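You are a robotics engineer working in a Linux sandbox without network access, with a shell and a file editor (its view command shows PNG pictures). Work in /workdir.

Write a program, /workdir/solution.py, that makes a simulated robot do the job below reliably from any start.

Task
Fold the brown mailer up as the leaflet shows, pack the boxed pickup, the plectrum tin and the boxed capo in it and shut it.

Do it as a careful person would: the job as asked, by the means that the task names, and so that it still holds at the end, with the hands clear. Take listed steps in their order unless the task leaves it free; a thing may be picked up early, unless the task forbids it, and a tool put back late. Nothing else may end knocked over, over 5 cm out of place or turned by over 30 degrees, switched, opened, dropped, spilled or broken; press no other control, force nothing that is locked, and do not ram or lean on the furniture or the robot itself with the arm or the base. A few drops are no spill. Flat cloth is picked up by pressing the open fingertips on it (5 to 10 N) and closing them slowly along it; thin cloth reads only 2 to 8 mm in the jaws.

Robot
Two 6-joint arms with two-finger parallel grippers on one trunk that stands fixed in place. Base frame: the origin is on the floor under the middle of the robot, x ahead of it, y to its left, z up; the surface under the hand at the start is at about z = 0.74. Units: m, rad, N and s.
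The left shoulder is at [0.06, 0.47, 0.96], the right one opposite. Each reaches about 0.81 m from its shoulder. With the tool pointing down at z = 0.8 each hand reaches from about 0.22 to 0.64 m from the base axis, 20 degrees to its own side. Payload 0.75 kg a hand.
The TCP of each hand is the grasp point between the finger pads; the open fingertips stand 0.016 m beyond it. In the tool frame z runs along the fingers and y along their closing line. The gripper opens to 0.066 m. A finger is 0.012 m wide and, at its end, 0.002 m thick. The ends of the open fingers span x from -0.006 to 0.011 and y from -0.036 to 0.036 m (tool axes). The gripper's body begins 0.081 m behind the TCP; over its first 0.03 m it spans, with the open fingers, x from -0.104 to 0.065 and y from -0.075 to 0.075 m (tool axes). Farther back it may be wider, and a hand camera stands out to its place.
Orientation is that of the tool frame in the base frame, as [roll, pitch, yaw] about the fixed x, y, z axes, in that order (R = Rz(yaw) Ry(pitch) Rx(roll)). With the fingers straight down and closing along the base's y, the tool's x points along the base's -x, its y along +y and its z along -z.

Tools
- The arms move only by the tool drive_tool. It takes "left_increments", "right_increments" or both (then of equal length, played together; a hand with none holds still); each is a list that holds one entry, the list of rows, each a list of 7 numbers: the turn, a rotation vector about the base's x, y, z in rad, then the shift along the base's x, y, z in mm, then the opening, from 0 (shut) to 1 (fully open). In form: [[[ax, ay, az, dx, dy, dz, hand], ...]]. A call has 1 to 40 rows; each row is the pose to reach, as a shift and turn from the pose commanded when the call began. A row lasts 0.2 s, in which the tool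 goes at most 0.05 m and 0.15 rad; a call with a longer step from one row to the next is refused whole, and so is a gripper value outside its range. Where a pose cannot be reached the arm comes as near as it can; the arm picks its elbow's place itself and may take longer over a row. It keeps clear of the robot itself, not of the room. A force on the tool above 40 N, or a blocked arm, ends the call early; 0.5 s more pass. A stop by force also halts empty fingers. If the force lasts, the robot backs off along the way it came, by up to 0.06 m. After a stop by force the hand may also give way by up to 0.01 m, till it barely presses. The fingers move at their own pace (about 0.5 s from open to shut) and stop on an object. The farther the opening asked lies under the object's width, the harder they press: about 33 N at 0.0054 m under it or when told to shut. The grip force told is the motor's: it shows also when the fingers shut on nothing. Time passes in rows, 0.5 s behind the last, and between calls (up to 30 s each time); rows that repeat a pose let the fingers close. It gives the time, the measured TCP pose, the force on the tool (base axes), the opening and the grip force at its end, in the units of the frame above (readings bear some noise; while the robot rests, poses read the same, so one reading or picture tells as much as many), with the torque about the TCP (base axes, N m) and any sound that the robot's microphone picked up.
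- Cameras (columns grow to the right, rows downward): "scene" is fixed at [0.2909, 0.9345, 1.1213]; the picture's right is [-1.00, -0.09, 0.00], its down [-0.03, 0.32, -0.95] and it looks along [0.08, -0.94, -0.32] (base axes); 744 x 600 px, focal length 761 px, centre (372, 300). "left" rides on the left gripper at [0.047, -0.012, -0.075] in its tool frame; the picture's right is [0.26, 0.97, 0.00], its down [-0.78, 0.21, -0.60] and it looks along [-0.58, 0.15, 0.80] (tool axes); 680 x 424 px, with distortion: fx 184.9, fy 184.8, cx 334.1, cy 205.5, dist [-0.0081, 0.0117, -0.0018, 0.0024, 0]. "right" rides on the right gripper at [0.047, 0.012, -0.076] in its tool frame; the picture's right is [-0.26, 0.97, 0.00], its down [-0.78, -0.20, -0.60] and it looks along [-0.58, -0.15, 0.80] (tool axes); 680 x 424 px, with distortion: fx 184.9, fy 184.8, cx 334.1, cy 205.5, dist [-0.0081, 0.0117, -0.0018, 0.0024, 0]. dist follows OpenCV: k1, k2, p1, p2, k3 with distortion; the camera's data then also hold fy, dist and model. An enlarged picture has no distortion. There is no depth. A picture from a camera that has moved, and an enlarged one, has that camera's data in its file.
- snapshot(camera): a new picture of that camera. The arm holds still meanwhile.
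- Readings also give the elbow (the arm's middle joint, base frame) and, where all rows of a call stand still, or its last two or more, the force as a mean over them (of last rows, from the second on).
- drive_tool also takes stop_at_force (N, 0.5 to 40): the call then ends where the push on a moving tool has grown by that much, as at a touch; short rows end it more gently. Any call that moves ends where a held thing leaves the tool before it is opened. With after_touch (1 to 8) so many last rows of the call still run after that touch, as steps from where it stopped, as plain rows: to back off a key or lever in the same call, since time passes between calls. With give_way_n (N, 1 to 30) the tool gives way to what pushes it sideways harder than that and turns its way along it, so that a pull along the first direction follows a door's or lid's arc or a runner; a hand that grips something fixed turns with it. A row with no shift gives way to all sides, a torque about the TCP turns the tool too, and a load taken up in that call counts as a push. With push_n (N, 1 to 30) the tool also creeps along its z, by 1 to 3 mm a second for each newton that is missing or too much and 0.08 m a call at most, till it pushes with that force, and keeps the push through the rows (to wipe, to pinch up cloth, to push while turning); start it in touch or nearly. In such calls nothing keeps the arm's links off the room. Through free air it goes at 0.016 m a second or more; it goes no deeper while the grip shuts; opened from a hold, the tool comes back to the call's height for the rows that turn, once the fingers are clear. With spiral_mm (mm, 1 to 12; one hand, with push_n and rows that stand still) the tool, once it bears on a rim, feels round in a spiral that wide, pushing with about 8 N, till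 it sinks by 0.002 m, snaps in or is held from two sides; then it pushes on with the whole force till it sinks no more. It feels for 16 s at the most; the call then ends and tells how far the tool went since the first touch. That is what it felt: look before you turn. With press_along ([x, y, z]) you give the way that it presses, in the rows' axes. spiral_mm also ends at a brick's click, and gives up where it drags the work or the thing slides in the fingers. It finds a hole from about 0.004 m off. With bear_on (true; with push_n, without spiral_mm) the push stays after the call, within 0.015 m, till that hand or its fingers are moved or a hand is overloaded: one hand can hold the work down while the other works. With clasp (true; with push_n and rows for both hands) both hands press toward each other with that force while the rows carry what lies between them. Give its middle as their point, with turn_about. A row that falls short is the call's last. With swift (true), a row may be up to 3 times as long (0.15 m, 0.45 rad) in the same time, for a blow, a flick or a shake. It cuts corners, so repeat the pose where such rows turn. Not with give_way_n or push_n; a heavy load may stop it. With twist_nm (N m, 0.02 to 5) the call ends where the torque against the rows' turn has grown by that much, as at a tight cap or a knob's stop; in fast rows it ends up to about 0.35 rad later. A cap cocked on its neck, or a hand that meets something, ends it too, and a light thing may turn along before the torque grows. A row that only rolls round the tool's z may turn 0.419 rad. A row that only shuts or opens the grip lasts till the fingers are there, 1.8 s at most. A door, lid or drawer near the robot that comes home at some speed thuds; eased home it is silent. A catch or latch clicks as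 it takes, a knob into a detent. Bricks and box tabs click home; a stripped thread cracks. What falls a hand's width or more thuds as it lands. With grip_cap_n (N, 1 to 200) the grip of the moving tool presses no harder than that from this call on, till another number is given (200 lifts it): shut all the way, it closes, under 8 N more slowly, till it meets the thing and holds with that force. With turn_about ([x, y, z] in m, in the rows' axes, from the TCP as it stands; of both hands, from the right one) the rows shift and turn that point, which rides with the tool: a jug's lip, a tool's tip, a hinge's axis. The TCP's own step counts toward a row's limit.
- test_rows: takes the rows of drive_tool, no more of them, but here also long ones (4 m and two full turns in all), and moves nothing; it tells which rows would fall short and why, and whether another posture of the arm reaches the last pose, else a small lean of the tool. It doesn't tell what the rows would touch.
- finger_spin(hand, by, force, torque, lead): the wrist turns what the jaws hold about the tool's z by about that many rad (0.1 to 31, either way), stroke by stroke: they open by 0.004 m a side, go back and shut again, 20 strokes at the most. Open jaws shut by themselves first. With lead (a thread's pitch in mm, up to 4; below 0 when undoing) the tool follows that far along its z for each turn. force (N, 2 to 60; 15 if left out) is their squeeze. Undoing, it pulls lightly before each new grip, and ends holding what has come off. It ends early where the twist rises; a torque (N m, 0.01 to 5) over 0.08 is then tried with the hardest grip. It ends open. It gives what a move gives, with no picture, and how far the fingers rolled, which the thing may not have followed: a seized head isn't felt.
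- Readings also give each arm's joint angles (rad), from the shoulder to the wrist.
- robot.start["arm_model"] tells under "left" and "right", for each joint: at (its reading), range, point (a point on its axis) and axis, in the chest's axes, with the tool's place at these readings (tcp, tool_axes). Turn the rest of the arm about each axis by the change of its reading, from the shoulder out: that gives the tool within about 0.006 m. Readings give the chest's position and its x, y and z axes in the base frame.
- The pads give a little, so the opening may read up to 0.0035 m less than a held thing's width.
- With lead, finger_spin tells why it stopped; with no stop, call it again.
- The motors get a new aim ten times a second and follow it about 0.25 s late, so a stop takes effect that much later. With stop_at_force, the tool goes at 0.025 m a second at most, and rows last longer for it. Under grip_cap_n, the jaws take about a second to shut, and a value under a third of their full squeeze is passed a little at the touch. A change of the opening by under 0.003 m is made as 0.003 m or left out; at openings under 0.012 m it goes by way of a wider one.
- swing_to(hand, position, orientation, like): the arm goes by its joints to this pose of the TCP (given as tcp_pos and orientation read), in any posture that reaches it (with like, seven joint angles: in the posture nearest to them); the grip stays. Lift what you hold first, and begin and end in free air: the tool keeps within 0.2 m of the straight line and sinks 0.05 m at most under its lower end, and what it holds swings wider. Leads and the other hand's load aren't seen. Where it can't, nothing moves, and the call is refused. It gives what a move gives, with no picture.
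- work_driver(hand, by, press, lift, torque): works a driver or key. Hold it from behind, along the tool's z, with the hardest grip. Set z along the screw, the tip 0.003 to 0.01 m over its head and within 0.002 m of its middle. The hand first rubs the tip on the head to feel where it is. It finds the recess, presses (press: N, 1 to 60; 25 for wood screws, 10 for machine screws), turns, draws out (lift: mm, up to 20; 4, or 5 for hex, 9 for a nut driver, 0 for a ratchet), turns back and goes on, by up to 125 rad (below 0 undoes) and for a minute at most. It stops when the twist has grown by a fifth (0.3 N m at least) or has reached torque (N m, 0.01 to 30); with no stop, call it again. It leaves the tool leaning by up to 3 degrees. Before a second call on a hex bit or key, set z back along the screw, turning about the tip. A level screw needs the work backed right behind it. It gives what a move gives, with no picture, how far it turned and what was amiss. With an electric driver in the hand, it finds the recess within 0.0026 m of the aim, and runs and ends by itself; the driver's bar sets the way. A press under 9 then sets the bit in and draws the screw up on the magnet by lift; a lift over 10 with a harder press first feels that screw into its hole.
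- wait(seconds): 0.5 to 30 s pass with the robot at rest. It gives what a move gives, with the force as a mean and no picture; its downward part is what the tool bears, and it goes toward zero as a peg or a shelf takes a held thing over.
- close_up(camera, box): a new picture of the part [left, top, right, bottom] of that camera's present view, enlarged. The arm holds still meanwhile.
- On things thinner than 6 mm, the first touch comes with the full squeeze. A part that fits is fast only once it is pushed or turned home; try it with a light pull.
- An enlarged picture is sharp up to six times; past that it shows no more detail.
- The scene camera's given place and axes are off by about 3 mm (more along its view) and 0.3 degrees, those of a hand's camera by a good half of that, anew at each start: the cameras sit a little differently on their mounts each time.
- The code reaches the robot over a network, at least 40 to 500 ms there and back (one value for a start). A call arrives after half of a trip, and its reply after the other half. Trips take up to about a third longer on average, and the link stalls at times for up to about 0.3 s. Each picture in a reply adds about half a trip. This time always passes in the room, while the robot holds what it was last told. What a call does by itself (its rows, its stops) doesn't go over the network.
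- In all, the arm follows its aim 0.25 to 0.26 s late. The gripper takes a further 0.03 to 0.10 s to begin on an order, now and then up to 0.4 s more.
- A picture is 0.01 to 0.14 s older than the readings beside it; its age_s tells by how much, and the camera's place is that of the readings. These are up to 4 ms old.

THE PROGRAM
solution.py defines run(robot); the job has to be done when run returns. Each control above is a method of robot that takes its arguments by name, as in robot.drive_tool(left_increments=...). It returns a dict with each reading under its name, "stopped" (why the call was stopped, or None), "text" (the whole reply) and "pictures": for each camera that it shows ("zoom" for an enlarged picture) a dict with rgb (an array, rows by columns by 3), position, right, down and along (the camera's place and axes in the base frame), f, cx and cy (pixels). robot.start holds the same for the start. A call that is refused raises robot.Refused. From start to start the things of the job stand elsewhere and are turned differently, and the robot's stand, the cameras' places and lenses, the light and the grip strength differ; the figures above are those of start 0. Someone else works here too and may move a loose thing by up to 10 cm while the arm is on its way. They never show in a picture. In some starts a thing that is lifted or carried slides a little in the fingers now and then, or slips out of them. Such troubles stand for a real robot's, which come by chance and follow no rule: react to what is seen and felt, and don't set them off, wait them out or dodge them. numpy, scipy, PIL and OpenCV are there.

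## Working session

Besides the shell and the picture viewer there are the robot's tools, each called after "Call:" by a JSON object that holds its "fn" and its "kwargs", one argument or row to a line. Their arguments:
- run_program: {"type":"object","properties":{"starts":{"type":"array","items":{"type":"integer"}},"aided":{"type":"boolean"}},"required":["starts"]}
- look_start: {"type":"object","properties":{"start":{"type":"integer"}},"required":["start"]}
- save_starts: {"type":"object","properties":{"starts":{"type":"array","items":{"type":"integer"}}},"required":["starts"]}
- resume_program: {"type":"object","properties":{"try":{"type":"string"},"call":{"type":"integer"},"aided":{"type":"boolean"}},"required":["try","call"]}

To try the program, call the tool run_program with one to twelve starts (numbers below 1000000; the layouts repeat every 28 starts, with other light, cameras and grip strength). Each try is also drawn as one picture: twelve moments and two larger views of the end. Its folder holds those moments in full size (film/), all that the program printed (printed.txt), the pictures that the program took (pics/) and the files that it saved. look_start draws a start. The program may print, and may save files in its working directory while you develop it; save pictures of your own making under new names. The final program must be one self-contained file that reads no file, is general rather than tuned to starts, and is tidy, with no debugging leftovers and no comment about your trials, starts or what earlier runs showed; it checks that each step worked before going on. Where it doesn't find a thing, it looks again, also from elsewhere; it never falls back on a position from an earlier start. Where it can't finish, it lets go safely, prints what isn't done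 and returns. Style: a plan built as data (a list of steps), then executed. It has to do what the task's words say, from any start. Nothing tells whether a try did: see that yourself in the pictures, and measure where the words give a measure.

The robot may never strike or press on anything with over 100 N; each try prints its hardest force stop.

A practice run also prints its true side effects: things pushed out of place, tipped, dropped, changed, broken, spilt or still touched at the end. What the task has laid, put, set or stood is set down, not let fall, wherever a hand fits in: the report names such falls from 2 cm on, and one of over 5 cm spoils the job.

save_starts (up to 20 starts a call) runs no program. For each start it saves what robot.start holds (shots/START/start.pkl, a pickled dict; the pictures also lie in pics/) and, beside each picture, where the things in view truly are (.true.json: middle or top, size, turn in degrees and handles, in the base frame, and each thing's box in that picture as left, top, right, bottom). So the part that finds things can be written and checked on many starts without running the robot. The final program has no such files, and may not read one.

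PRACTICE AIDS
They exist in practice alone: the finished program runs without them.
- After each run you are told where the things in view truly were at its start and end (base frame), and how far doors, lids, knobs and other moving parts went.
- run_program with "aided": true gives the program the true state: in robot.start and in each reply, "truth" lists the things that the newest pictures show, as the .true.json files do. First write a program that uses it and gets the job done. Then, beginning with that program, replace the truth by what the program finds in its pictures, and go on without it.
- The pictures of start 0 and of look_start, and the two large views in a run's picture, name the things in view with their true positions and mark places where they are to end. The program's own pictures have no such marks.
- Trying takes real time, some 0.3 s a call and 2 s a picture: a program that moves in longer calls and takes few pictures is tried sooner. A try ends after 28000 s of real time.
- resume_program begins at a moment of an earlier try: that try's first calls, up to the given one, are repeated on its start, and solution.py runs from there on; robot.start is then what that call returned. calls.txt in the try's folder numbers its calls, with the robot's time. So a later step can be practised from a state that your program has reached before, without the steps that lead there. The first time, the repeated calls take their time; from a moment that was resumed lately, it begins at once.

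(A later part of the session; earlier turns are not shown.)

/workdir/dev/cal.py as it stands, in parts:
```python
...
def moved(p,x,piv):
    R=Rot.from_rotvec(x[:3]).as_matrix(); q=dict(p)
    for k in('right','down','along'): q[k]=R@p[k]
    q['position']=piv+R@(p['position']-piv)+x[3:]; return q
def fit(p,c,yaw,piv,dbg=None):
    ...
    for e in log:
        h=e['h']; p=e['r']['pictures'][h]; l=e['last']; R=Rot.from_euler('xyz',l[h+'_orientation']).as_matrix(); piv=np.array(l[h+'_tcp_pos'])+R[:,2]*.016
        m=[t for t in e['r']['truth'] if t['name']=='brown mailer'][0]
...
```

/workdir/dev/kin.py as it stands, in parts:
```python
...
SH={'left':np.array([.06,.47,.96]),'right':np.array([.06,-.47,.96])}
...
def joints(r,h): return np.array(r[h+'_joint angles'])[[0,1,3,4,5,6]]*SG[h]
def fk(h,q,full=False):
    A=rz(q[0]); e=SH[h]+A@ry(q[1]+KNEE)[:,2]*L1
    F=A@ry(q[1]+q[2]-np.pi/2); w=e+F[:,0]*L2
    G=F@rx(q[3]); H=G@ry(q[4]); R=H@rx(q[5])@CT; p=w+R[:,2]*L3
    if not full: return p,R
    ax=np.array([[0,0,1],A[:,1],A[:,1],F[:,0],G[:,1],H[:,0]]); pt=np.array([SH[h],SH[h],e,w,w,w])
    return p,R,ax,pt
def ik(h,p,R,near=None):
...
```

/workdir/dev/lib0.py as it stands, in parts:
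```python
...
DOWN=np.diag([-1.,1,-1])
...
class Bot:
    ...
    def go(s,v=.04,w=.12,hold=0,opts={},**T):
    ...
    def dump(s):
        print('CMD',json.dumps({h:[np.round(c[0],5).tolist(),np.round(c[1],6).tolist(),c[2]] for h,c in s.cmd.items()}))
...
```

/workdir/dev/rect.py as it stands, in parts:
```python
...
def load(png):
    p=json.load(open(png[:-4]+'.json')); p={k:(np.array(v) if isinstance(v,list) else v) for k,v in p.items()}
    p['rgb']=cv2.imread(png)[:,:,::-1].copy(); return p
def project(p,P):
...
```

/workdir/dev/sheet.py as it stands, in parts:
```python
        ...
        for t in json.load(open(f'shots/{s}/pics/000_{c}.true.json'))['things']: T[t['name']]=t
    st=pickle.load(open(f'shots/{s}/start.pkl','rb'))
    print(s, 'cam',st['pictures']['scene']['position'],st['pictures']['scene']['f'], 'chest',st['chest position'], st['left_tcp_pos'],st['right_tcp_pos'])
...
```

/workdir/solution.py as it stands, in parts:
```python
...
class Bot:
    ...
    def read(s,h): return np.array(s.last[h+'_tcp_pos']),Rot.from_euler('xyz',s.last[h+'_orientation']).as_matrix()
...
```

View /workdir/dev/m.png

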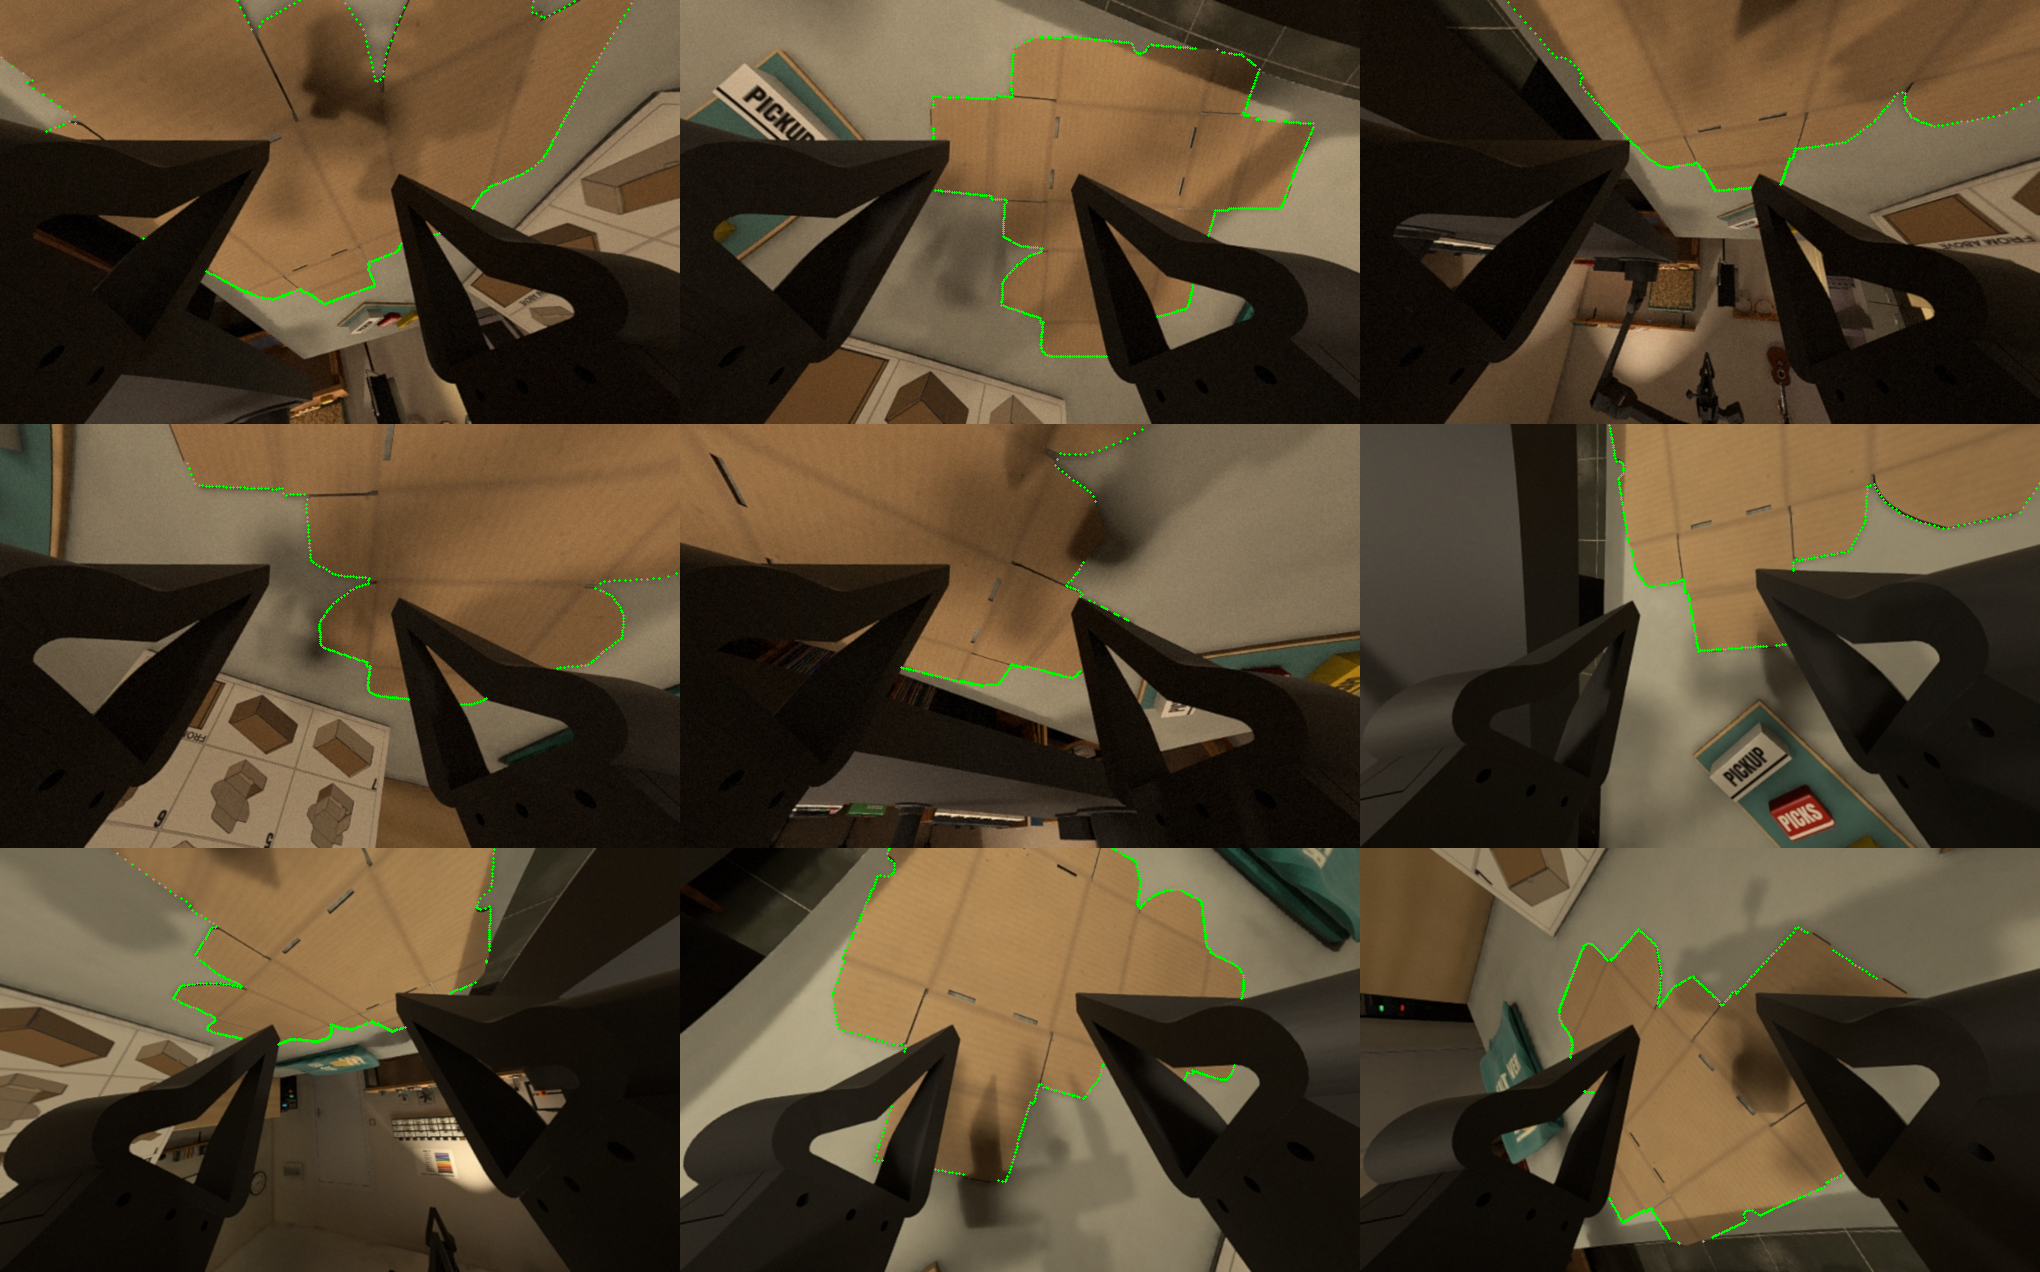

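```bash
cd /workdir; cat > dev/cal2.py <<'E'
import sys,pickle; sys.path.insert(0,'dev')
from kin import *
from scipy.optimize import least_squares
np.set_printoptions(precision=1,suppress=True,linewidth=200)
D=pickle.load(open(sys.argv[1]+'/cal.pkl','rb'))
def grav(h,q):
    p,R,ax,pt=fk(h,q,True)
    ms=[(0.8,(pt[1]+pt[2])/2*1.0,2),(0.75,(pt[2]+pt[3])/2,3),(0.9,pt[3]+R[:,2]*.085-R[:,0]*.008,6)]
    return np.array([sum(m*np.cross(c-pt[j],[0,0,-9.81])@ax[j] for m,c,k in ms if j<k) for j in range(6)])
for h in('left','right'):
    d=[e for e in D if e['h']==h]
    for use in(['off'],['off','cam'],['off','cam','grav'],['off','cam','grav','gsign'],['off','cam','grav','base'],['off','cam','grav','dir'],['off','cam','grav','scale'],['off','cam','grav','base','gsign','dir']):
        A=[];Y=[]
        for e in d:
            p,R,ax,pt=fk(h,e['q'],True); tip=p+R[:,2]*.016
            J=np.vstack([ax.T,np.cross(ax,tip-pt).T]); g=grav(h,e['q'])
            tw=lambda Rr,o:np.block([[Rr,np.zeros((3,3))],[np.cross(Rr.T,tip-o).T,Rr]])
            cols={'off':J,'cam':tw(R,p+R@[.047,0,-.075]),'grav':(J*g)[:,1:5],'gsign':(J*np.tanh(g/.05))[:,3:6],'base':tw(np.eye(3),SH[h]),'dir':J*np.sign(e['qc']-e['q0']),'scale':J*e['q']}
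            w=np.array([.2]*3+[1]*3)
            A.append(np.hstack([cols[k] for k in use])*w[:,None]); Y.append(e['x']*w)
        A=np.vstack(A);Y=np.hstack(Y); x=np.linalg.solve(A.T@A+1e-4*np.eye(A.shape[1]),A.T@Y); r=(Y-A@x).reshape(-1,6)
        print(h,use,'rms rot deg',np.degrees(r[:,:3].std(0)/.2),'mm',r[:,3:].std(0)*1000); i=0
        for k in use: n=cols[k].shape[1]; print('     ',k,x[i:i+n]*1000,end=''); i+=n
        print()
E
python3 dev/cal2.py runs/008_start11
```

```text
left ['off'] rms rot deg [0.2 0.3 0.2] mm [3.2 4.5 1.6]
      off [ 30.1  -1.8  12.1 -70.8  -5.7   4.7]
left ['off', 'cam'] rms rot deg [0.2 0.3 0.2] mm [1.5 1.  0.7]
      off [ 29.   -9.9   9.9 -69.1   0.3   1.6]      cam [ 1.1  0.3  1.5 -4.6  2.4  4.9]
left ['off', 'cam', 'grav'] rms rot deg [0.2 0.3 0.1] mm [1.4 1.  0.7]
      off [ 28.9 -11.4   0.3 -69.   -0.2   1.5]      cam [ 1.5  0.   1.4 -4.6  2.4  5. ]      grav [ 0.1  3.3  3.7 -1.9]
left ['off', 'cam', 'grav', 'gsign'] rms rot deg [0.2 0.3 0.1] mm [1.4 1.  0.7]
      off [ 29.  -11.   -1.  -69.   -0.1   1.5]      cam [ 1.6  0.   1.4 -4.6  2.3  5. ]      grav [0.1 3.7 6.3 4.9]      gsign [-0.5 -1.8 -1.4]
left ['off', 'cam', 'grav', 'base'] rms rot deg [0.2 0.2 0.1] mm [0.8 0.9 0.7]
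      off [  8.7   9.6  -5.3 -70.6   0.6  -3.5]      cam [ 1.2 -0.4 -3.6 -5.1  1.9  4.5]      grav [-0.4  2.9  5.9 -1.4]      base [-8.4 -9.   8.7  1.9  5.4  0. ]
left ['off', 'cam', 'grav', 'dir'] rms rot deg [0.2 0.3 0.2] mm [1.2 1.1 0.7]
      off [ 29.  -11.8   4.2 -69.   -0.8   1.5]      cam [ 1.8  0.3  1.4 -4.6  2.3  4.9]      grav [ 0.2  2.1  3.8 -5.1]      dir [ 0.5 -0.9 -1.6  0.1 -2.   0.3]
left ['off', 'cam', 'grav', 'scale'] rms rot deg [0.2 0.3 0.2] mm [1.2 1.  0.7]
      off [ 29.4   9.7  25.3 -69.   11.1   1.6]      cam [ 1.2  0.8  1.5 -4.5  2.2  4.3]      grav [ -3.5   2.5  -4.1 -14.8]      scale [  0.7   7.2 -12.2  -2.4 -13.    0.4]
left ['off', 'cam', 'grav', 'base', 'gsign', 'dir'] rms rot deg [0.2 0.2 0.1] mm [0.8 0.9 0.6]
      off [  8.7  10.   -4.5 -70.4   0.4  -3.7]      cam [ 1.2 -0.5 -3.8 -5.1  1.9  4.4]      grav [-0.5  2.7  0.4  0.9]      base [-8.3 -8.6  8.7  1.9  5.4 -0. ]      gsign [ 1.3 -0.7 -1. ]      dir [-0.   0.2 -0.3  0.2 -0.3 -0.2]
right ['off'] rms rot deg [0.4 0.4 0.1] mm [1.6 1.7 0.8]
      off [ -8.7   9.5 -17.8  30.9  23.2 -27.1]
right ['off', 'cam'] rms rot deg [0.4 0.4 0.1] mm [1.1 1.1 0.4]
      off [ -8.1   6.7 -12.7  31.3  20.6 -13.5]      cam [  2.4   1.6 -13.4  -1.9  -1.3   0.4]
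right ['off', 'cam', 'grav'] rms rot deg [0.4 0.4 0.1] mm [1.1 1.1 0.4]
      off [ -8.1   8.4 -21.1  31.4  20.8 -13.5]      cam [  2.4   1.6 -13.4  -1.9  -1.3   0.5]      grav [-0.2  2.3  0.7 -2.1]
right ['off', 'cam', 'grav', 'gsign'] rms rot deg [0.4 0.4 0.1] mm [1.1 1.1 0.4]
      off [ -8.1   8.5 -20.6  31.3  20.6 -13.5]      cam [  2.3   1.6 -13.4  -1.9  -1.2   0.5]      grav [-0.2  2.2  3.2 -3. ]      gsign [-0.7  0.6  1.2]
right ['off', 'cam', 'grav', 'base'] rms rot deg [0.4 0.4 0.1] mm [1.  1.1 0.4]
      off [ -6.8   4.4 -14.   28.1  24.6 -15.6]      cam [  1.9   2.2 -15.6  -2.   -1.3  -0.6]      grav [ 0.3 -0.2  0.  -1.6]      base [ 4.8  2.4 -6.8 -3.   1.7 -3.2]
right ['off', 'cam', 'grav', 'dir'] rms rot deg [0.4 0.4 0.1] mm [1.1 1.1 0.4]
      off [ -8.2  11.1 -19.4  31.6  21.3 -13.5]      cam [  2.6   1.5 -13.5  -1.8  -1.3   0.9]      grav [-0.6  2.   4.9 -1.3]      dir [ 0.5  0.5  0.1  1.7 -0.  -0. ]
right ['off', 'cam', 'grav', 'scale'] rms rot deg [0.4 0.4 0.1] mm [1.1 1.1 0.4]
      off [ -4.7  19.9 -30.6  31.3  18.  -13.5]      cam [  2.5   1.6 -13.4  -2.   -1.2   0.1]      grav [-2.   4.3  6.6 -0.7]      scale [-3.3  6.6  1.5  3.6  2.   0.6]
right ['off', 'cam', 'grav', 'base', 'gsign', 'dir'] rms rot deg [0.4 0.4 0.1] mm [1.1 1.1 0.4]
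      off [ -6.8   1.7 -13.9  28.3  26.3 -15.7]      cam [  2.1   2.4 -15.6  -1.9  -1.4  -0.2]      grav [-0.1 -0.3  3.3 -1.2]      base [ 0.6  4.9 -6.8 -3.   1.7 -3.6]      gsign [-0.3 -0.5  1.8]      dir [ 0.6  0.4  0.1  1.6 -0.3  0.2]
```

```bash
cd /workdir
cat > dev/ft.py <<'E'
import sys; sys.path.insert(0,'dev')
from rect import *
from scipy.spatial.transform import Rotation as Rot
import pickle
rows=[]
for h in('left','right'):
  for k in (0,1):
    L=[]
    for s in range(4,16):
        st=pickle.load(open(f'shots/{s}/start.pkl','rb')); p=st['pictures'][h]
        R=Rot.from_euler('xyz',st[h+'_orientation']).as_matrix(); t=np.array(st[h+'_tcp_pos'])
        if s in(4,5) and k==0: print(h,R.T@(p['position']-t),R.T@p['right'],R.T@p['down'],R.T@p['along'],p['f'],p['cx'],p['cy'],p['dist'])
        sg=[-1,1][k]
        uv=project(p,[t+R@[x,sg*y,.016] for x in(-.006,.011) for y in (.033,.036)])
        c=np.array([[265,150],[400,185]] if h=='left' else [[275,185],[402,155]])[k]
        im=(255*(p['rgb']/255)**.5).astype(np.uint8)[c[1]-20:c[1]+20,c[0]-20:c[0]+20]; im=cv2.resize(im,None,fx=4,fy=4,interpolation=cv2.INTER_CUBIC)
        for u in uv: cv2.circle(im,tuple(np.int32((u-c+20)*4)),2,(255,0,0),-1)
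        cv2.putText(im,str(s),(2,14),0,.5,(0,255,0)); L.append(im)
    rows.append(np.hstack(L))
cv2.imwrite('dev/m.png',np.vstack(rows)[:,:,::-1])
E
python3 dev/ft.py
```

```text
left [ 0.04732861 -0.01152761 -0.07472815] [ 0.25541044  0.96688753 -0.00172668] [-0.77472154  0.20355881 -0.59868094] [-0.57852779  0.15427897  0.80103192] 184.9 334.1 205.5 [-0.0081  0.0117 -0.0018  0.0024  0.    ]
left [ 0.04724697 -0.01346409 -0.07518931] [2.56470208e-01 9.66472563e-01 8.23298415e-04] [-0.77444433  0.20602065 -0.59811248] [-0.57831376  0.15280961  0.80140217] 184.9 334.1 205.5 [-0.0081  0.0117 -0.0018  0.0024  0.    ]
right [ 0.04759423  0.01221805 -0.07618254] [-0.25539595  0.96677167 -0.00180537] [-0.77505867 -0.2058779  -0.59735273] [-0.57792277 -0.15117651  0.80195979] 184.9 334.1 205.5 [-0.0081  0.0117 -0.0018  0.0024  0.    ]
right [ 0.04658698  0.01291357 -0.07580589] [-0.25709218  0.96642788  0.00106857] [-0.77473507 -0.20545423 -0.5980149 ] [-0.57766057 -0.15456296  0.80155195] 184.9 334.1 205.5 [-0.0081  0.0117 -0.0018  0.0024  0.    ]
```

View /workdir/dev/m.png

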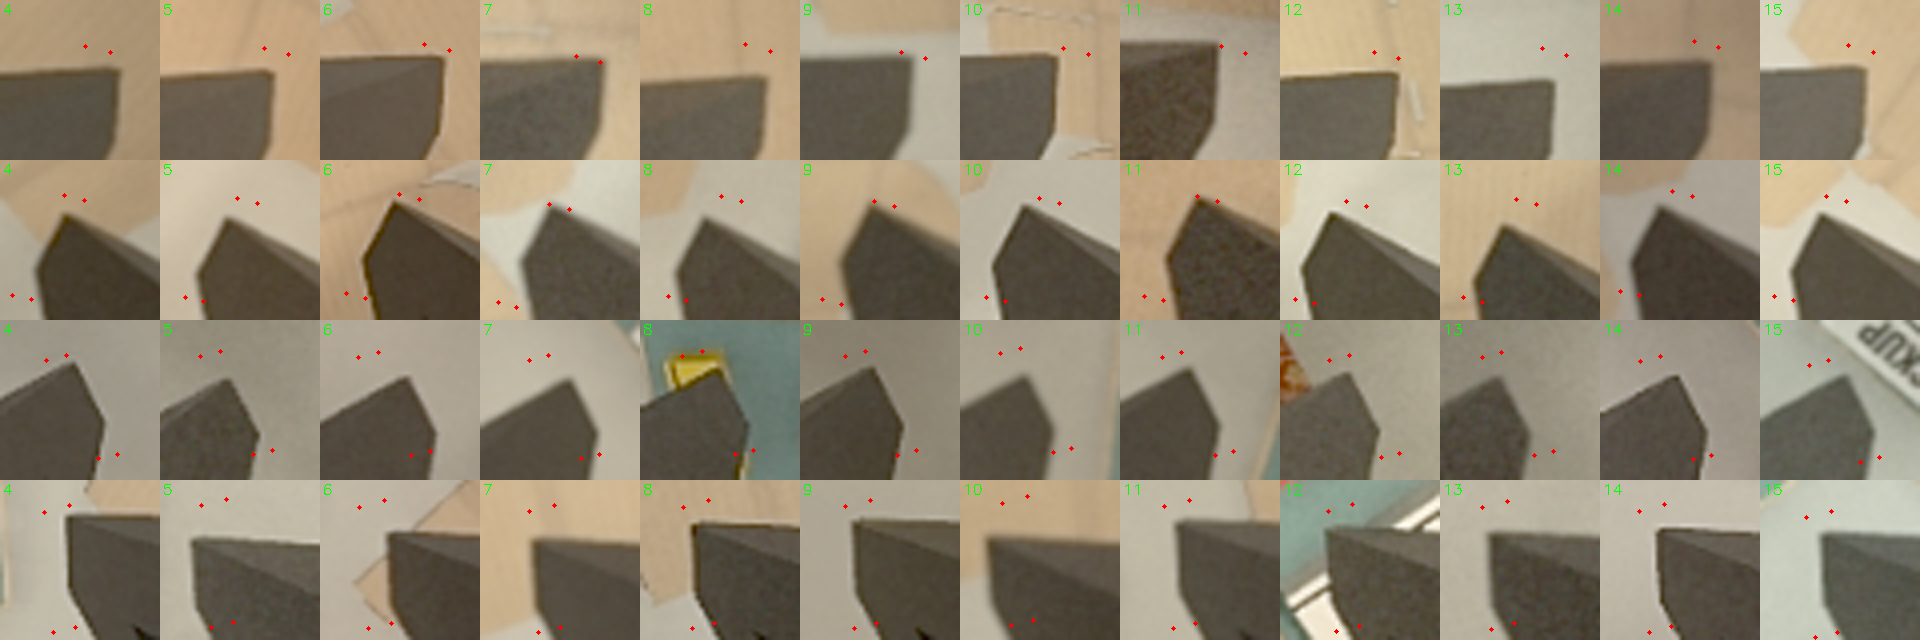

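```bash
cd /workdir; cat > dev/e4.py <<'E'
def run(robot):
    import pickle
    b=Bot(robot); log=[]
    rng=np.random.default_rng(2)
    Q={}
    for h,P in(('left',[.35,.3,.95]),('right',[.35,-.3,.95])):
        b.last=robot.swing_to(hand=h,position=P,orientation=[np.pi,0,np.pi]); b.cmd[h]=[np.array(P),DOWN,1.]; Q[h]=ik(h,np.array(P),DOWN)
    for n in range(60):
        T={};N={}
        for h,s in(('left',1),('right',-1)):
            while True:
                if n%3: q2=Q[h]+rng.choice([-1,1],6)*rng.uniform(.05,.12,6); pos,R=fk(h,q2)
                else:
                    q2=Q[h]+rng.uniform(-.5,.5,6); pos,R=fk(h,q2)
                if q2[4]<.3 or abs(q2[3])>1.5 or q2[2]<.55 or abs(q2[5])>2.5: continue
                if .3<pos[0]<.55 and .12<s*pos[1]<.45 and .86<pos[2]<1.0 and R[2,2]<-.65: break
            N[h]=q2; T[h]=[(*fk(h,Q[h]+(q2-Q[h])*t),1.) for t in np.linspace(0,1,5)[1:]]
        t0=b.last['time_s']
        b.go(**T,hold=0); r0=b.last
        b.last=robot.wait(seconds=1.)
        for h in N: log.append(dict(h=h,q0=Q[h],qc=N[h],r0=r0,r=b.last,dt=r0['time_s']-t0))
        Q=N
    pickle.dump(log,open('log.pkl','wb'))
    print(' '*1800)
E
cat dev/lib0.py dev/kin.py dev/e4.py > solution.py
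```

```text
(no output)
```

Call:
{"fn": "run_program", "kwargs": {
  "starts": [11,0,17],
  "aided": true
}}

```text
start 11: the program ran to its end; ended at 206 s after 122 calls; force stops 0; side effects: none; picture: runs/009_start11/film.png
truly, at the start (base frame, m): brown mailer middle [0.338, 0.235, 0.741], turned -77.0 degrees; boxed pickup middle [0.418, -0.142, 0.758], turned 57.0 degrees; brown mailer inside top [0.342, 0.236, 0.743], turned -77.0 degrees; plectrum tin middle [0.484, -0.191, 0.756], turned 48.0 degrees; boxed capo middle [0.547, -0.237, 0.756], turned 59.0 degrees; brown mailer right outer wall middle [0.368, 0.105, 0.741], turned to 0.0 degrees (shut 90.0, open 0.0); brown mailer right back ear middle [0.459, 0.138, 0.741], turned to 0.0 degrees (shut 90.0, open 0.0); brown mailer right wall top middle [0.377, 0.067, 0.741], turned to 0.0 degrees (shut 90.0, open 0.0); brown mailer back wall middle [0.433, 0.257, 0.741], turned to -0.0 degrees (shut 90.0, open 0.0); brown mailer right inner wall middle [0.386, 0.03, 0.741], turned to 0.0 degrees (shut 90.0, open 0.0); brown mailer right front ear middle [0.273, 0.094, 0.741], turned to -0.0 degrees (shut 90.0, open 0.0); brown mailer front wall middle [0.244, 0.213, 0.741], turned to 0.0 degrees (shut 90.0, open 0.0); brown mailer right lid wing middle [0.552, 0.168, 0.741], turned to 0.0 degrees (shut 90.0, open 0.0); brown mailer lid middle [0.526, 0.279, 0.741], turned to -0.0 degrees (shut 90.0, open 0.0); order board middle [0.481, -0.188, 0.744], turned 54.0 degrees; brown mailer left back ear middle [0.404, 0.376, 0.741], turned to 0.0 degrees (shut 90.0, open 0.0)
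truly, at the end (base frame, m): brown mailer middle [0.338, 0.235, 0.741], turned -77.0 degrees; boxed pickup middle [0.418, -0.142, 0.758], turned 57.0 degrees; brown mailer inside top [0.342, 0.236, 0.743], turned -77.0 degrees; plectrum tin middle [0.484, -0.191, 0.756], turned 48.0 degrees; boxed capo middle [0.547, -0.237, 0.756], turned 59.0 degrees; brown mailer left wall top middle [0.299, 0.404, 0.741], turned to 0.0 degrees (shut 90.0, open 0.0); brown mailer left inner wall middle [0.29, 0.441, 0.741], turned to 0.0 degrees (shut 90.0, open 0.0); brown mailer left outer wall middle [0.308, 0.366, 0.741], turned to 0.0 degrees (shut 90.0, open 0.0); brown mailer left back ear middle [0.404, 0.376, 0.741], turned to 0.0 degrees (shut 90.0, open 0.0); brown mailer left front ear middle [0.217, 0.333, 0.741], turned to -0.0 degrees (shut 90.0, open 0.0); brown mailer left lid wing middle [0.5, 0.39, 0.741], turned to 0.0 degrees (shut 90.0, open 0.0); brown mailer back wall middle [0.433, 0.257, 0.741], turned to -0.0 degrees (shut 90.0, open 0.0); brown mailer front wall middle [0.244, 0.213, 0.741], turned to 0.0 degrees (shut 90.0, open 0.0); order board middle [0.481, -0.188, 0.744], turned 54.0 degrees; brown mailer lid middle [0.526, 0.279, 0.741], turned to -0.0 degrees (shut 90.0, open 0.0); brown mailer right back ear middle [0.459, 0.138, 0.741], turned to 0.0 degrees (shut 90.0, open 0.0)
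truly, parts that move: brown mailer right outer wall turns from 90 (shut) to 0 (open) degrees: 0 at the start, 0 to 0 on the way, 0 at the end; brown mailer right back ear turns from 90 (shut) to 0 (open) degrees: 0 at the start, 0 to 0 on the way, 0 at the end; brown mailer right wall top turns from 90 (shut) to 0 (open) degrees: 0 at the start, 0 to 0 on the way, 0 at the end; brown mailer back wall turns from 90 (shut) to 0 (open) degrees: -0 at the start, -0 to -0 on the way, -0 at the end; brown mailer right inner wall turns from 90 (shut) to 0 (open) degrees: 0 at the start, 0 to 0 on the way, 0 at the end; brown mailer right front ear turns from 90 (shut) to 0 (open) degrees: -0 at the start, -0 to -0 on the way, -0 at the end; brown mailer front wall turns from 90 (shut) to 0 (open) degrees: 0 at the start, 0 to 0 on the way, 0 at the end; brown mailer right lid wing turns from 90 (shut) to 0 (open) degrees: 0 at the start, 0 to 0 on the way, 0 at the end

start 0: the program ran to its end; ended at 198 s after 122 calls; force stops 0; side effects: none; picture: runs/009_start0/film.png
truly, at the start (base frame, m): brown mailer middle [0.319, 0.145, 0.741], turned -97.0 degrees; boxed pickup middle [0.397, -0.166, 0.758], turned -70.0 degrees; brown mailer inside top [0.323, 0.144, 0.743], turned -97.0 degrees; plectrum tin middle [0.319, -0.19, 0.756], turned -79.0 degrees; boxed capo middle [0.244, -0.212, 0.756], turned -68.0 degrees; brown mailer right outer wall middle [0.302, 0.012, 0.741], turned to 0.0 degrees (shut 90.0, open 0.0); brown mailer right front ear middle [0.208, 0.035, 0.741], turned to -0.0 degrees (shut 90.0, open 0.0); brown mailer right wall top middle [0.297, -0.027, 0.741], turned to 0.0 degrees (shut 90.0, open 0.0); brown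 mailer front wall middle [0.223, 0.157, 0.741], turned to 0.0 degrees (shut 90.0, open 0.0); order board middle [0.322, -0.189, 0.744], turned -73.0 degrees; brown mailer right back ear middle [0.398, 0.011, 0.741], turned to 0.0 degrees (shut 90.0, open 0.0); brown mailer right inner wall middle [0.292, -0.065, 0.741], turned to 0.0 degrees (shut 90.0, open 0.0); brown mailer back wall middle [0.415, 0.133, 0.741], turned to -0.0 degrees (shut 90.0, open 0.0); brown mailer left front ear middle [0.239, 0.278, 0.741], turned to -0.0 degrees (shut 90.0, open 0.0); brown mailer left outer wall middle [0.335, 0.278, 0.741], turned to 0.0 degrees (shut 90.0, open 0.0); brown mailer right lid wing middle [0.496, 0.008, 0.741], turned to 0.0 degrees (shut 90.0, open 0.0)
truly, at the end (base frame, m): brown mailer middle [0.319, 0.145, 0.741], turned -97.0 degrees; boxed pickup middle [0.397, -0.166, 0.758], turned -70.0 degrees; brown mailer inside top [0.323, 0.144, 0.743], turned -97.0 degrees; plectrum tin middle [0.319, -0.19, 0.756], turned -79.0 degrees; boxed capo middle [0.244, -0.212, 0.756], turned -68.0 degrees; brown mailer left inner wall middle [0.345, 0.354, 0.741], turned to 0.0 degrees (shut 90.0, open 0.0); brown mailer left wall top middle [0.34, 0.316, 0.741], turned to 0.0 degrees (shut 90.0, open 0.0); brown mailer left outer wall middle [0.335, 0.278, 0.741], turned to 0.0 degrees (shut 90.0, open 0.0); brown mailer left front ear middle [0.239, 0.278, 0.741], turned to -0.0 degrees (shut 90.0, open 0.0); brown mailer left back ear middle [0.429, 0.255, 0.741], turned to 0.0 degrees (shut 90.0, open 0.0); order board middle [0.322, -0.189, 0.744], turned -73.0 degrees; brown mailer front wall middle [0.223, 0.157, 0.741], turned to 0.0 degrees (shut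 90.0, open 0.0); brown mailer left lid wing middle [0.524, 0.234, 0.741], turned to 0.0 degrees (shut 90.0, open 0.0); brown mailer back wall middle [0.415, 0.133, 0.741], turned to -0.0 degrees (shut 90.0, open 0.0); t-shirt middle [0.548, 0.605, 0.751], its own corners (two of the hem, then the upper outer ends) [[0.705, 0.651, 0.749], [0.705, 0.559, 0.75], [0.603, 0.505, 0.75], [0.603, 0.706, 0.75]], the middle of its top edge [0.731, 0.605, 0.742], 29% lying open; brown mailer right inner wall middle [0.292, -0.065, 0.741], turned to 0.0 degrees (shut 90.0, open 0.0)
truly, parts that move: brown mailer right outer wall turns from 90 (shut) to 0 (open) degrees: 0 at the start, 0 to 0 on the way, 0 at the end; brown mailer right front ear turns from 90 (shut) to 0 (open) degrees: -0 at the start, -0 to -0 on the way, -0 at the end; brown mailer right wall top turns from 90 (shut) to 0 (open) degrees: 0 at the start, 0 to 0 on the way, 0 at the end; brown mailer front wall turns from 90 (shut) to 0 (open) degrees: 0 at the start, 0 to 0 on the way, 0 at the end; brown mailer right back ear turns from 90 (shut) to 0 (open) degrees: 0 at the start, 0 to 0 on the way, 0 at the end; brown mailer right inner wall turns from 90 (shut) to 0 (open) degrees: 0 at the start, 0 to 0 on the way, 0 at the end; brown mailer back wall turns from 90 (shut) to 0 (open) degrees: -0 at the start, -0 to -0 on the way, -0 at the end; brown mailer left front ear turns from 90 (shut) to 0 (open) degrees: -0 at the start, -0 to -0 on the way, -0 at the end

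start 17: the program ran to its end; ended at 203 s after 122 calls; force stops 0; side effects: none; picture: runs/009_start17/film.png
truly, at the start (base frame, m): brown mailer middle [0.326, 0.037, 0.741], turned -72.0 degrees; boxed pickup middle [0.421, -0.27, 0.758], turned -51.0 degrees; brown mailer inside top [0.33, 0.038, 0.743], turned -72.0 degrees; plectrum tin middle [0.355, -0.317, 0.756], turned -60.0 degrees; boxed capo middle [0.291, -0.363, 0.756], turned -49.0 degrees; brown mailer back wall middle [0.419, 0.066, 0.741], turned to -0.0 degrees (shut 90.0, open 0.0); order board middle [0.358, -0.315, 0.744], turned -54.0 degrees; brown mailer front wall middle [0.234, 0.008, 0.741], turned to 0.0 degrees (shut 90.0, open 0.0); brown mailer right outer wall middle [0.367, -0.091, 0.741], turned to 0.0 degrees (shut 90.0, open 0.0); brown mailer right back ear middle [0.454, -0.051, 0.741], turned to 0.0 degrees (shut 90.0, open 0.0); brown mailer left outer wall middle [0.286, 0.165, 0.741], turned to 0.0 degrees (shut 90.0, open 0.0); brown mailer left back ear middle [0.38, 0.183, 0.741], turned to 0.0 degrees (shut 90.0, open 0.0); brown mailer right front ear middle [0.272, -0.109, 0.741], turned to -0.0 degrees (shut 90.0, open 0.0); brown mailer right wall top middle [0.378, -0.128, 0.741], turned to 0.0 degrees (shut 90.0, open 0.0); brown mailer lid middle [0.51, 0.095, 0.741], turned to -0.0 degrees (shut 90.0, open 0.0); brown mailer left front ear middle [0.198, 0.125, 0.741], turned to -0.0 degrees (shut 90.0, open 0.0)
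truly, at the end (base frame, m): brown mailer middle [0.326, 0.037, 0.741], turned -72.0 degrees; boxed pickup middle [0.421, -0.27, 0.758], turned -51.0 degrees; brown mailer inside top [0.33, 0.038, 0.743], turned -72.0 degrees; plectrum tin middle [0.355, -0.317, 0.756], turned -60.0 degrees; boxed capo middle [0.291, -0.363, 0.756], turned -49.0 degrees; order board middle [0.358, -0.315, 0.744], turned -54.0 degrees; brown mailer left inner wall middle [0.263, 0.238, 0.741], turned to 0.0 degrees (shut 90.0, open 0.0); brown mailer left wall top middle [0.274, 0.202, 0.741], turned to 0.0 degrees (shut 90.0, open 0.0); brown mailer right inner wall middle [0.39, -0.164, 0.741], turned to 0.0 degrees (shut 90.0, open 0.0); brown mailer left back ear middle [0.38, 0.183, 0.741], turned to 0.0 degrees (shut 90.0, open 0.0); brown mailer left outer wall middle [0.286, 0.165, 0.741], turned to 0.0 degrees (shut 90.0, open 0.0); t-shirt middle [0.548, 0.505, 0.751], its own corners (two of the hem, then the upper outer ends) [[0.705, 0.55, 0.749], [0.705, 0.458, 0.75], [0.603, 0.405, 0.75], [0.603, 0.606, 0.75]], the middle of its top edge [0.731, 0.505, 0.742], 29% lying open; brown mailer left lid wing middle [0.476, 0.203, 0.741], turned to 0.0 degrees (shut 90.0, open 0.0); brown mailer right wall top middle [0.378, -0.128, 0.741], turned to 0.0 degrees (shut 90.0, open 0.0); brown mailer right front ear middle [0.272, -0.109, 0.741], turned to -0.0 degrees (shut 90.0, open 0.0); brown mailer right outer wall middle [0.367, -0.091, 0.741], turned to 0.0 degrees (shut 90.0, open 0.0)
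truly, parts that move: brown mailer back wall turns from 90 (shut) to 0 (open) degrees: -0 at the start, -0 to -0 on the way, -0 at the end; brown mailer front wall turns from 90 (shut) to 0 (open) degrees: 0 at the start, 0 to 0 on the way, 0 at the end; brown mailer right outer wall turns from 90 (shut) to 0 (open) degrees: 0 at the start, 0 to 0 on the way, 0 at the end; brown mailer right back ear turns from 90 (shut) to 0 (open) degrees: 0 at the start, 0 to 0 on the way, 0 at the end; brown mailer left outer wall turns from 90 (shut) to 0 (open) degrees: 0 at the start, 0 to 0 on the way, 0 at the end; brown mailer left back ear turns from 90 (shut) to 0 (open) degrees: 0 at the start, 0 to 0 on the way, 0 at the end; brown mailer right front ear turns from 90 (shut) to 0 (open) degrees: -0 at the start, -0 to -0 on the way, -0 at the end; brown mailer right wall top turns from 90 (shut) to 0 (open) degrees: 0 at the start, 0 to 0 on the way, 0 at the end
```

```bash
cd /workdir; cat > dev/fr.py <<'E'
import sys,pickle,glob; sys.path.insert(0,'dev')
from kin import *
np.set_printoptions(precision=1,suppress=True,linewidth=200)
def grav(h,q):
    p,R,ax,pt=fk(h,q,True)
    ms=[(0.8,(pt[1]+pt[2])/2*1.0,2),(0.75,(pt[2]+pt[3])/2,3),(0.9,pt[3]+R[:,2]*.085-R[:,0]*.008,6)]
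    return np.array([sum(m*np.cross(c-pt[j],[0,0,-9.81])@ax[j] for m,c,k in ms if j<k) for j in range(6)])
for f in sys.argv[1:]:
  L=pickle.load(open(f+'/log.pkl','rb'))
  for h in('left','right'):
    d=[e for e in L if e['h']==h]
    g=np.array([grav(h,e['qc']) for e in d]); dq=np.array([e['qc']-e['q0'] for e in d])
    E=np.array([joints(e['r'],h)-e['qc'] for e in d])*1000; E0=np.array([joints(e['r0'],h)-e['qc'] for e in d])*1000
    tau=[]
    for e in d:
        p,R,ax,pt=fk(h,joints(e['r'],h),True); tau.append(np.cross(ax,p-pt)@e['r'][h+'_contact_force']+ax@e['r'][h+'_torque'])
    tau=np.array(tau); print(f,h,'creep',(E-E0).std(0))
    for j in range(6):
        m=np.abs(dq[:,j])>.045; s=np.sign(dq[:,j]); A=np.c_[g[:,j],s,s*np.abs(g[:,j])][m]
        x=np.linalg.lstsq(A,E[m,j],rcond=None)[0]; k=np.linalg.lstsq(np.c_[E[:,j]/1000,g[:,j],np.ones(len(E))],tau[:,j],rcond=None)[0]
        print('  ',j,'sag,fr,fr*g',x,'res %.1f'%(E[m,j]-A@x).std(),'| kp,g,c',k,'res %.2f'%(tau[:,j]-np.c_[E[:,j]/1000,g[:,j],np.ones(len(E))]@k).std(),'g %.1f..%.1f'%(g[:,j].min(),g[:,j].max()))
E
python3 dev/fr.py runs/009* runs/01[01]*
```

```text
runs/009_start0 left creep [1.3 1.7 2.1 3.3 1.8 2.4]
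   0 sag,fr,fr*g [ 0.  -2.1  0. ] res 2.2 | kp,g,c [20.4  0.   0. ] res 0.42 g 0.0..0.0
   1 sag,fr,fr*g [ 2.9 -4.2 -1.2] res 1.7 | kp,g,c [66.8  0.  -0.7] res 0.70 g 2.0..7.2
   2 sag,fr,fr*g [ 1.8 -5.3 -0.4] res 2.2 | kp,g,c [247.   -0.8   1.1] res 0.75 g 2.6..3.9
   3 sag,fr,fr*g [10.8 -1.6 -1.8] res 5.3 | kp,g,c [ 0.5 -0.1 -0. ] res 0.18 g -0.3..0.2
   4 sag,fr,fr*g [ 7.3 -3.  -2.9] res 2.8 | kp,g,c [19.4 -0.9 -0.1] res 1.03 g -0.2..0.4
   5 sag,fr,fr*g [ 6.2 -3.1 73.5] res 6.0 | kp,g,c [-1.2 -0.6  0. ] res 0.04 g -0.0..0.0
runs/009_start0 right creep [1.3 1.7 2.1 3.7 2.3 3.2]
   0 sag,fr,fr*g [ 0.  -2.4  0. ] res 2.8 | kp,g,c [19.9  0.   0.1] res 0.48 g 0.0..0.0
   1 sag,fr,fr*g [ 3.3 -2.7 -1.5] res 2.1 | kp,g,c [57.4 -0.1 -0.1] res 0.58 g 1.6..6.6
   2 sag,fr,fr*g [ 1.5 -9.9  1.1] res 2.3 | kp,g,c [260.   -1.3   3. ] res 0.73 g 2.2..4.0
   3 sag,fr,fr*g [16.8 -0.9 -2.3] res 5.2 | kp,g,c [-6.1  0.4 -0.1] res 0.29 g -0.1..0.5
   4 sag,fr,fr*g [ 3.9 -4.4  6.5] res 3.0 | kp,g,c [30.3 -0.3 -0.2] res 0.93 g -0.4..0.5
   5 sag,fr,fr*g [28.3 -1.9 -6.1] res 6.1 | kp,g,c [ 0.9 -0.2  0. ] res 0.06 g -0.0..0.0
runs/009_start11 left creep [1.1 1.4 2.2 2.6 2.2 2.4]
   0 sag,fr,fr*g [ 0.  -2.7  0. ] res 3.5 | kp,g,c [17.  0.  0.] res 0.39 g 0.0..0.0
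   1 sag,fr,fr*g [ 2.8 -5.  -1.1] res 2.8 | kp,g,c [66.   0.  -0.9] res 0.67 g 2.0..7.2
   2 sag,fr,fr*g [ 1.6 -8.3  0.6] res 3.4 | kp,g,c [198.4  -0.8   1.6] res 0.97 g 2.6..3.9
   3 sag,fr,fr*g [15.5 -3.1  2. ] res 5.0 | kp,g,c [-2.8 -0.1 -0. ] res 0.18 g -0.3..0.2
   4 sag,fr,fr*g [ 8.5 -3.9  5. ] res 3.3 | kp,g,c [23.1 -0.9 -0.1] res 0.90 g -0.2..0.4
   5 sag,fr,fr*g [106.9  -4.3  46.5] res 6.9 | kp,g,c [ 0.2 -0.5  0. ] res 0.05 g -0.0..0.0
runs/009_start11 right creep [1.  1.4 1.7 3.2 1.9 3.2]
   0 sag,fr,fr*g [ 0.  -1.7  0. ] res 3.5 | kp,g,c [13.7  0.   0. ] res 0.47 g 0.0..0.0
   1 sag,fr,fr*g [ 3.4 -3.8 -1.3] res 3.6 | kp,g,c [45.5 -0.1 -0. ] res 0.54 g 1.6..6.6
   2 sag,fr,fr*g [ 1.4 -0.2 -1.8] res 2.5 | kp,g,c [216.   -0.2  -0.3] res 0.74 g 2.2..4.0
   3 sag,fr,fr*g [15.4  0.1 -2.5] res 5.6 | kp,g,c [ 1.6  0.3 -0.1] res 0.25 g -0.1..0.5
   4 sag,fr,fr*g [ 0.6 -2.6  3.9] res 3.4 | kp,g,c [11.7 -0.1 -0.1] res 0.83 g -0.4..0.5
   5 sag,fr,fr*g [-25.7  -1.9  44.2] res 6.5 | kp,g,c [ 0.4 -0.9  0. ] res 0.06 g -0.0..0.0
runs/009_start17 left creep [0.7 1.7 2.2 3.1 1.7 1.9]
   0 sag,fr,fr*g [ 0.  -2.2  0. ] res 3.6 | kp,g,c [22.3  0.   0. ] res 0.41 g 0.0..0.0
   1 sag,fr,fr*g [ 2.9 -3.5 -1.3] res 3.8 | kp,g,c [61.2  0.1 -1. ] res 0.64 g 2.0..7.2
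   2 sag,fr,fr*g [ 1.7  1.1 -2. ] res 4.0 | kp,g,c [214.4  -1.2   3. ] res 1.10 g 2.6..3.9
   3 sag,fr,fr*g [15.2 -3.2 11.4] res 4.3 | kp,g,c [-5. -0. -0.] res 0.18 g -0.3..0.2
   4 sag,fr,fr*g [11.  -2.2 -0.9] res 3.8 | kp,g,c [ 1.3 -0.7 -0.1] res 1.01 g -0.2..0.4
   5 sag,fr,fr*g [70.5 -2.8 -0.2] res 6.0 | kp,g,c [-0.6 -0.3  0. ] res 0.05 g -0.0..0.0
runs/009_start17 right creep [1.4 1.4 1.7 1.8 1.8 1.3]
   0 sag,fr,fr*g [ 0.  -2.3  0. ] res 4.4 | kp,g,c [-11.   0.   0.] res 0.53 g 0.0..0.0
   1 sag,fr,fr*g [ 3.2 -6.3 -0.7] res 4.8 | kp,g,c [44.7 -0.1  0.1] res 0.61 g 1.6..6.6
   2 sag,fr,fr*g [ 1.7 -3.9 -0.4] res 3.8 | kp,g,c [197.6  -0.3  -0. ] res 1.03 g 2.2..4.0
   3 sag,fr,fr*g [16.2 -0.4 -7.6] res 8.0 | kp,g,c [ 5.   0.1 -0. ] res 0.25 g -0.1..0.5
   4 sag,fr,fr*g [ 9.9 -2.3  3.6] res 4.2 | kp,g,c [18.9 -0.2 -0.1] res 0.91 g -0.4..0.5
   5 sag,fr,fr*g [ 0.5 -2.6 88.1] res 9.3 | kp,g,c [-0.8 -0.2  0. ] res 0.06 g -0.0..0.0Traceback (most recent call last):
  File "/workdir/dev/fr.py", line 9, in <module>
    L=pickle.load(open(f+'/log.pkl','rb'))
                  ~~~~^^^^^^^^^^^^^^^^^^^
FileNotFoundError: [Errno 2] No such file or directory: 'runs/01[01]*/log.pkl'
```

```bash
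cd /workdir; cat > dev/fr2.py <<'E'
import sys,pickle,glob; sys.path.insert(0,'dev')
from kin import *
exec(open('dev/fr.py').read().split('for f in')[0])
L=pickle.load(open('runs/009_start17/log.pkl','rb'))
h='right'
for i,e in enumerate([e for e in L if e['h']==h]):
    g=grav(h,e['qc']); s=np.sign(e['qc']-e['q0'])
    pred=g*[0,3,1.6,14,8,0]-s*(np.array([2.2,4,5,2,3,2.5])+np.abs(g)*[0,1.25,.4,0,0,0])
    a=fk(h,e['qc']+pred/1000); b=fk(h,joints(e['r'],h))
    if i%2==0: print(i,np.round((joints(e['r'],h)-e['qc'])*1000-pred),(b[0]-a[0])*1000,Rot.from_matrix(b[1]@a[1].T).as_rotvec()*1000,'%.1f'%e['dt'], (e['r']['text'].split('chest axes')[1][55:]+e['r0']['text'].split('chest axes')[1][55:])[:100])
E
python3 dev/fr2.py; ls -la --time-style=full-iso runs/009_start*/calls.txt runs/009_start*/solution.py | awk '{print $7,$9}'
```

```text
0 [ 2. -3. -5. -3.  6.  4.] [0.2 0.3 2.2] [-2.2 -1.7 -0.1] 2.2 
2 [-3. -1.  6.  2. -6. -1.] [-0.4 -0.9 -1.3] [ 2.  -0.1 -2.5] 1.4 
4 [-2.  3. -1.  4. -1. -3.] [ 0.6  0.  -1. ] [ 1.8  2.5 -0.9] 1.4 
6 [-2. -1. -4. -0.  5. -3.] [ 0.5 -0.4  1.2] [-0.3 -0.   1.4] 2.3 
8 [ 1.  2. -1.  2. -0.  1.] [ 0.1  0.9 -0.3] [ 1.4  1.2 -1.1] 1.4 
10 [-2.  3.  0.  3. -2. -7.] [ 0.4 -0.2 -1.5] [-1.6  2.4  3.5] 1.6 
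12 [-4.  1. -1.  1. -4. -5.] [ 0.9  0.  -0.1] [0.2 1.5 2. ] 1.4 
14 [ 0.  0.  0. -0. -1. -2.] [-0.1  0.2 -0.2] [-0.9  0.5  2.5] 1.4 
16 [-2.  1.  3. -8. -3.  1.] [ 0.3 -0.5 -0.8] [-2.7 -0.8  4.7] 1.4 
18 [ 3.  0.  2. -4. -0.  9.] [-0.9  0.4 -0.7] [ 2.2  1.5 -0.6] 2.4 
20 [ -3.  -4.  -1.  10.  -1. -14.] [ 0.3 -0.4  1.5] [ 1.3 -1.5  2. ] 1.4 
22 [-2.  5. -8.  0. -2. -2.] [2.4 1.3 1.1] [ 2.1 -3.   0.8] 1.7 
24 [ -1.  -5.   6.   6.   5. -14.] [-1.1 -2.8 -1.3] [-11.8   1.7   1.8] 2.2 
26 [ -4.  10.  -3. -10.  -5.   3.] [ 1.2  0.6 -1.2] [-3.9  2.1  3.4] 1.4 
28 [10. -1.  1.  6.  8. -0.] [-1.3  1.2 -0.1] [-1.5  1.2 -0.5] 1.5 
30 [ 4. -8.  5. 17.  6. -9.] [-2.3 -0.7  0.6] [ 0.9  1.6 -6.4] 1.4 
32 [ -2.   1.  -3.   7.   2. -15.] [ 0.6 -0.8  0.1] [-7.2  2.   1.8] 1.4 
34 [-4.  3.  4. -7. -3.  7.] [-1.  -1.4 -1.4] [-0.3  3.  -1.8] 1.4 
36 [ 0.  6.  3. -9. -3. 14.] [-0.4 -0.  -2.3] [ 0.2  3.3 -1. ] 2.3 
38 [ 8. -7.  2. 13.  9. -8.] [-2.4 -0.1  0.2] [-1.   3.8 -0.3] 1.6 
40 [ 1.  3. -1. -2. -2.  2.] [ 0.2  0.8 -0.2] [ 0.1 -0.3  1.9] 1.6 
42 [ 6.  2. -3.  7. 10. -5.] [-0.9  0.6 -0.6] [-4.2  6.5 -0.2] 3.0 
44 [-4.  3. -1.  6. -0. -3.] [ 0.3 -0.3 -0.6] [ 1.2  4.6 -3.8] 1.4 
46 [-1.  5.  0. -5. -2.  6.] [ 0.3 -0.2 -1. ] [-0.7  0.  -1.7] 1.4 
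48 [ -1.  14. -13.   3.   2.  -0.] [ 1.9  2.6 -2.1] [-0.7  1.8 -4.1] 2.2 
50 [-3.  4. -5.  6. -2. -4.] [ 1.   0.6 -0.6] [ 2.3  2.9 -2.4] 1.4 
52 [ -6.  -2.   0.   6.  -0. -14.] [ 0.2 -1.8  0.1] [-3.6  3.6  2.3] 1.4 
54 [  2.   3.   2. -15.   0.  14.] [-0.3  0.7 -1.2] [-1.6 -2.9  3.4] 2.2 
56 [-1.  3. -2.  8.  7. -9.] [ 0.2 -1.8 -1. ] [-7.5  3.  -5.6] 1.6 
58 [ 0.  5. -3. -2.  5. -2.] [ 0.6 -0.3 -0.2] [-8.2  0.6 -0.1] 1.4 
00:00:00.000000000 runs/009_start0/calls.txt
13:39:07.841833073 runs/009_start0/solution.py
00:00:00.000000000 runs/009_start11/calls.txt
13:39:07.037386143 runs/009_start11/solution.py
00:00:00.000000000 runs/009_start17/calls.txt
13:39:07.854135332 runs/009_start17/solution.py
```

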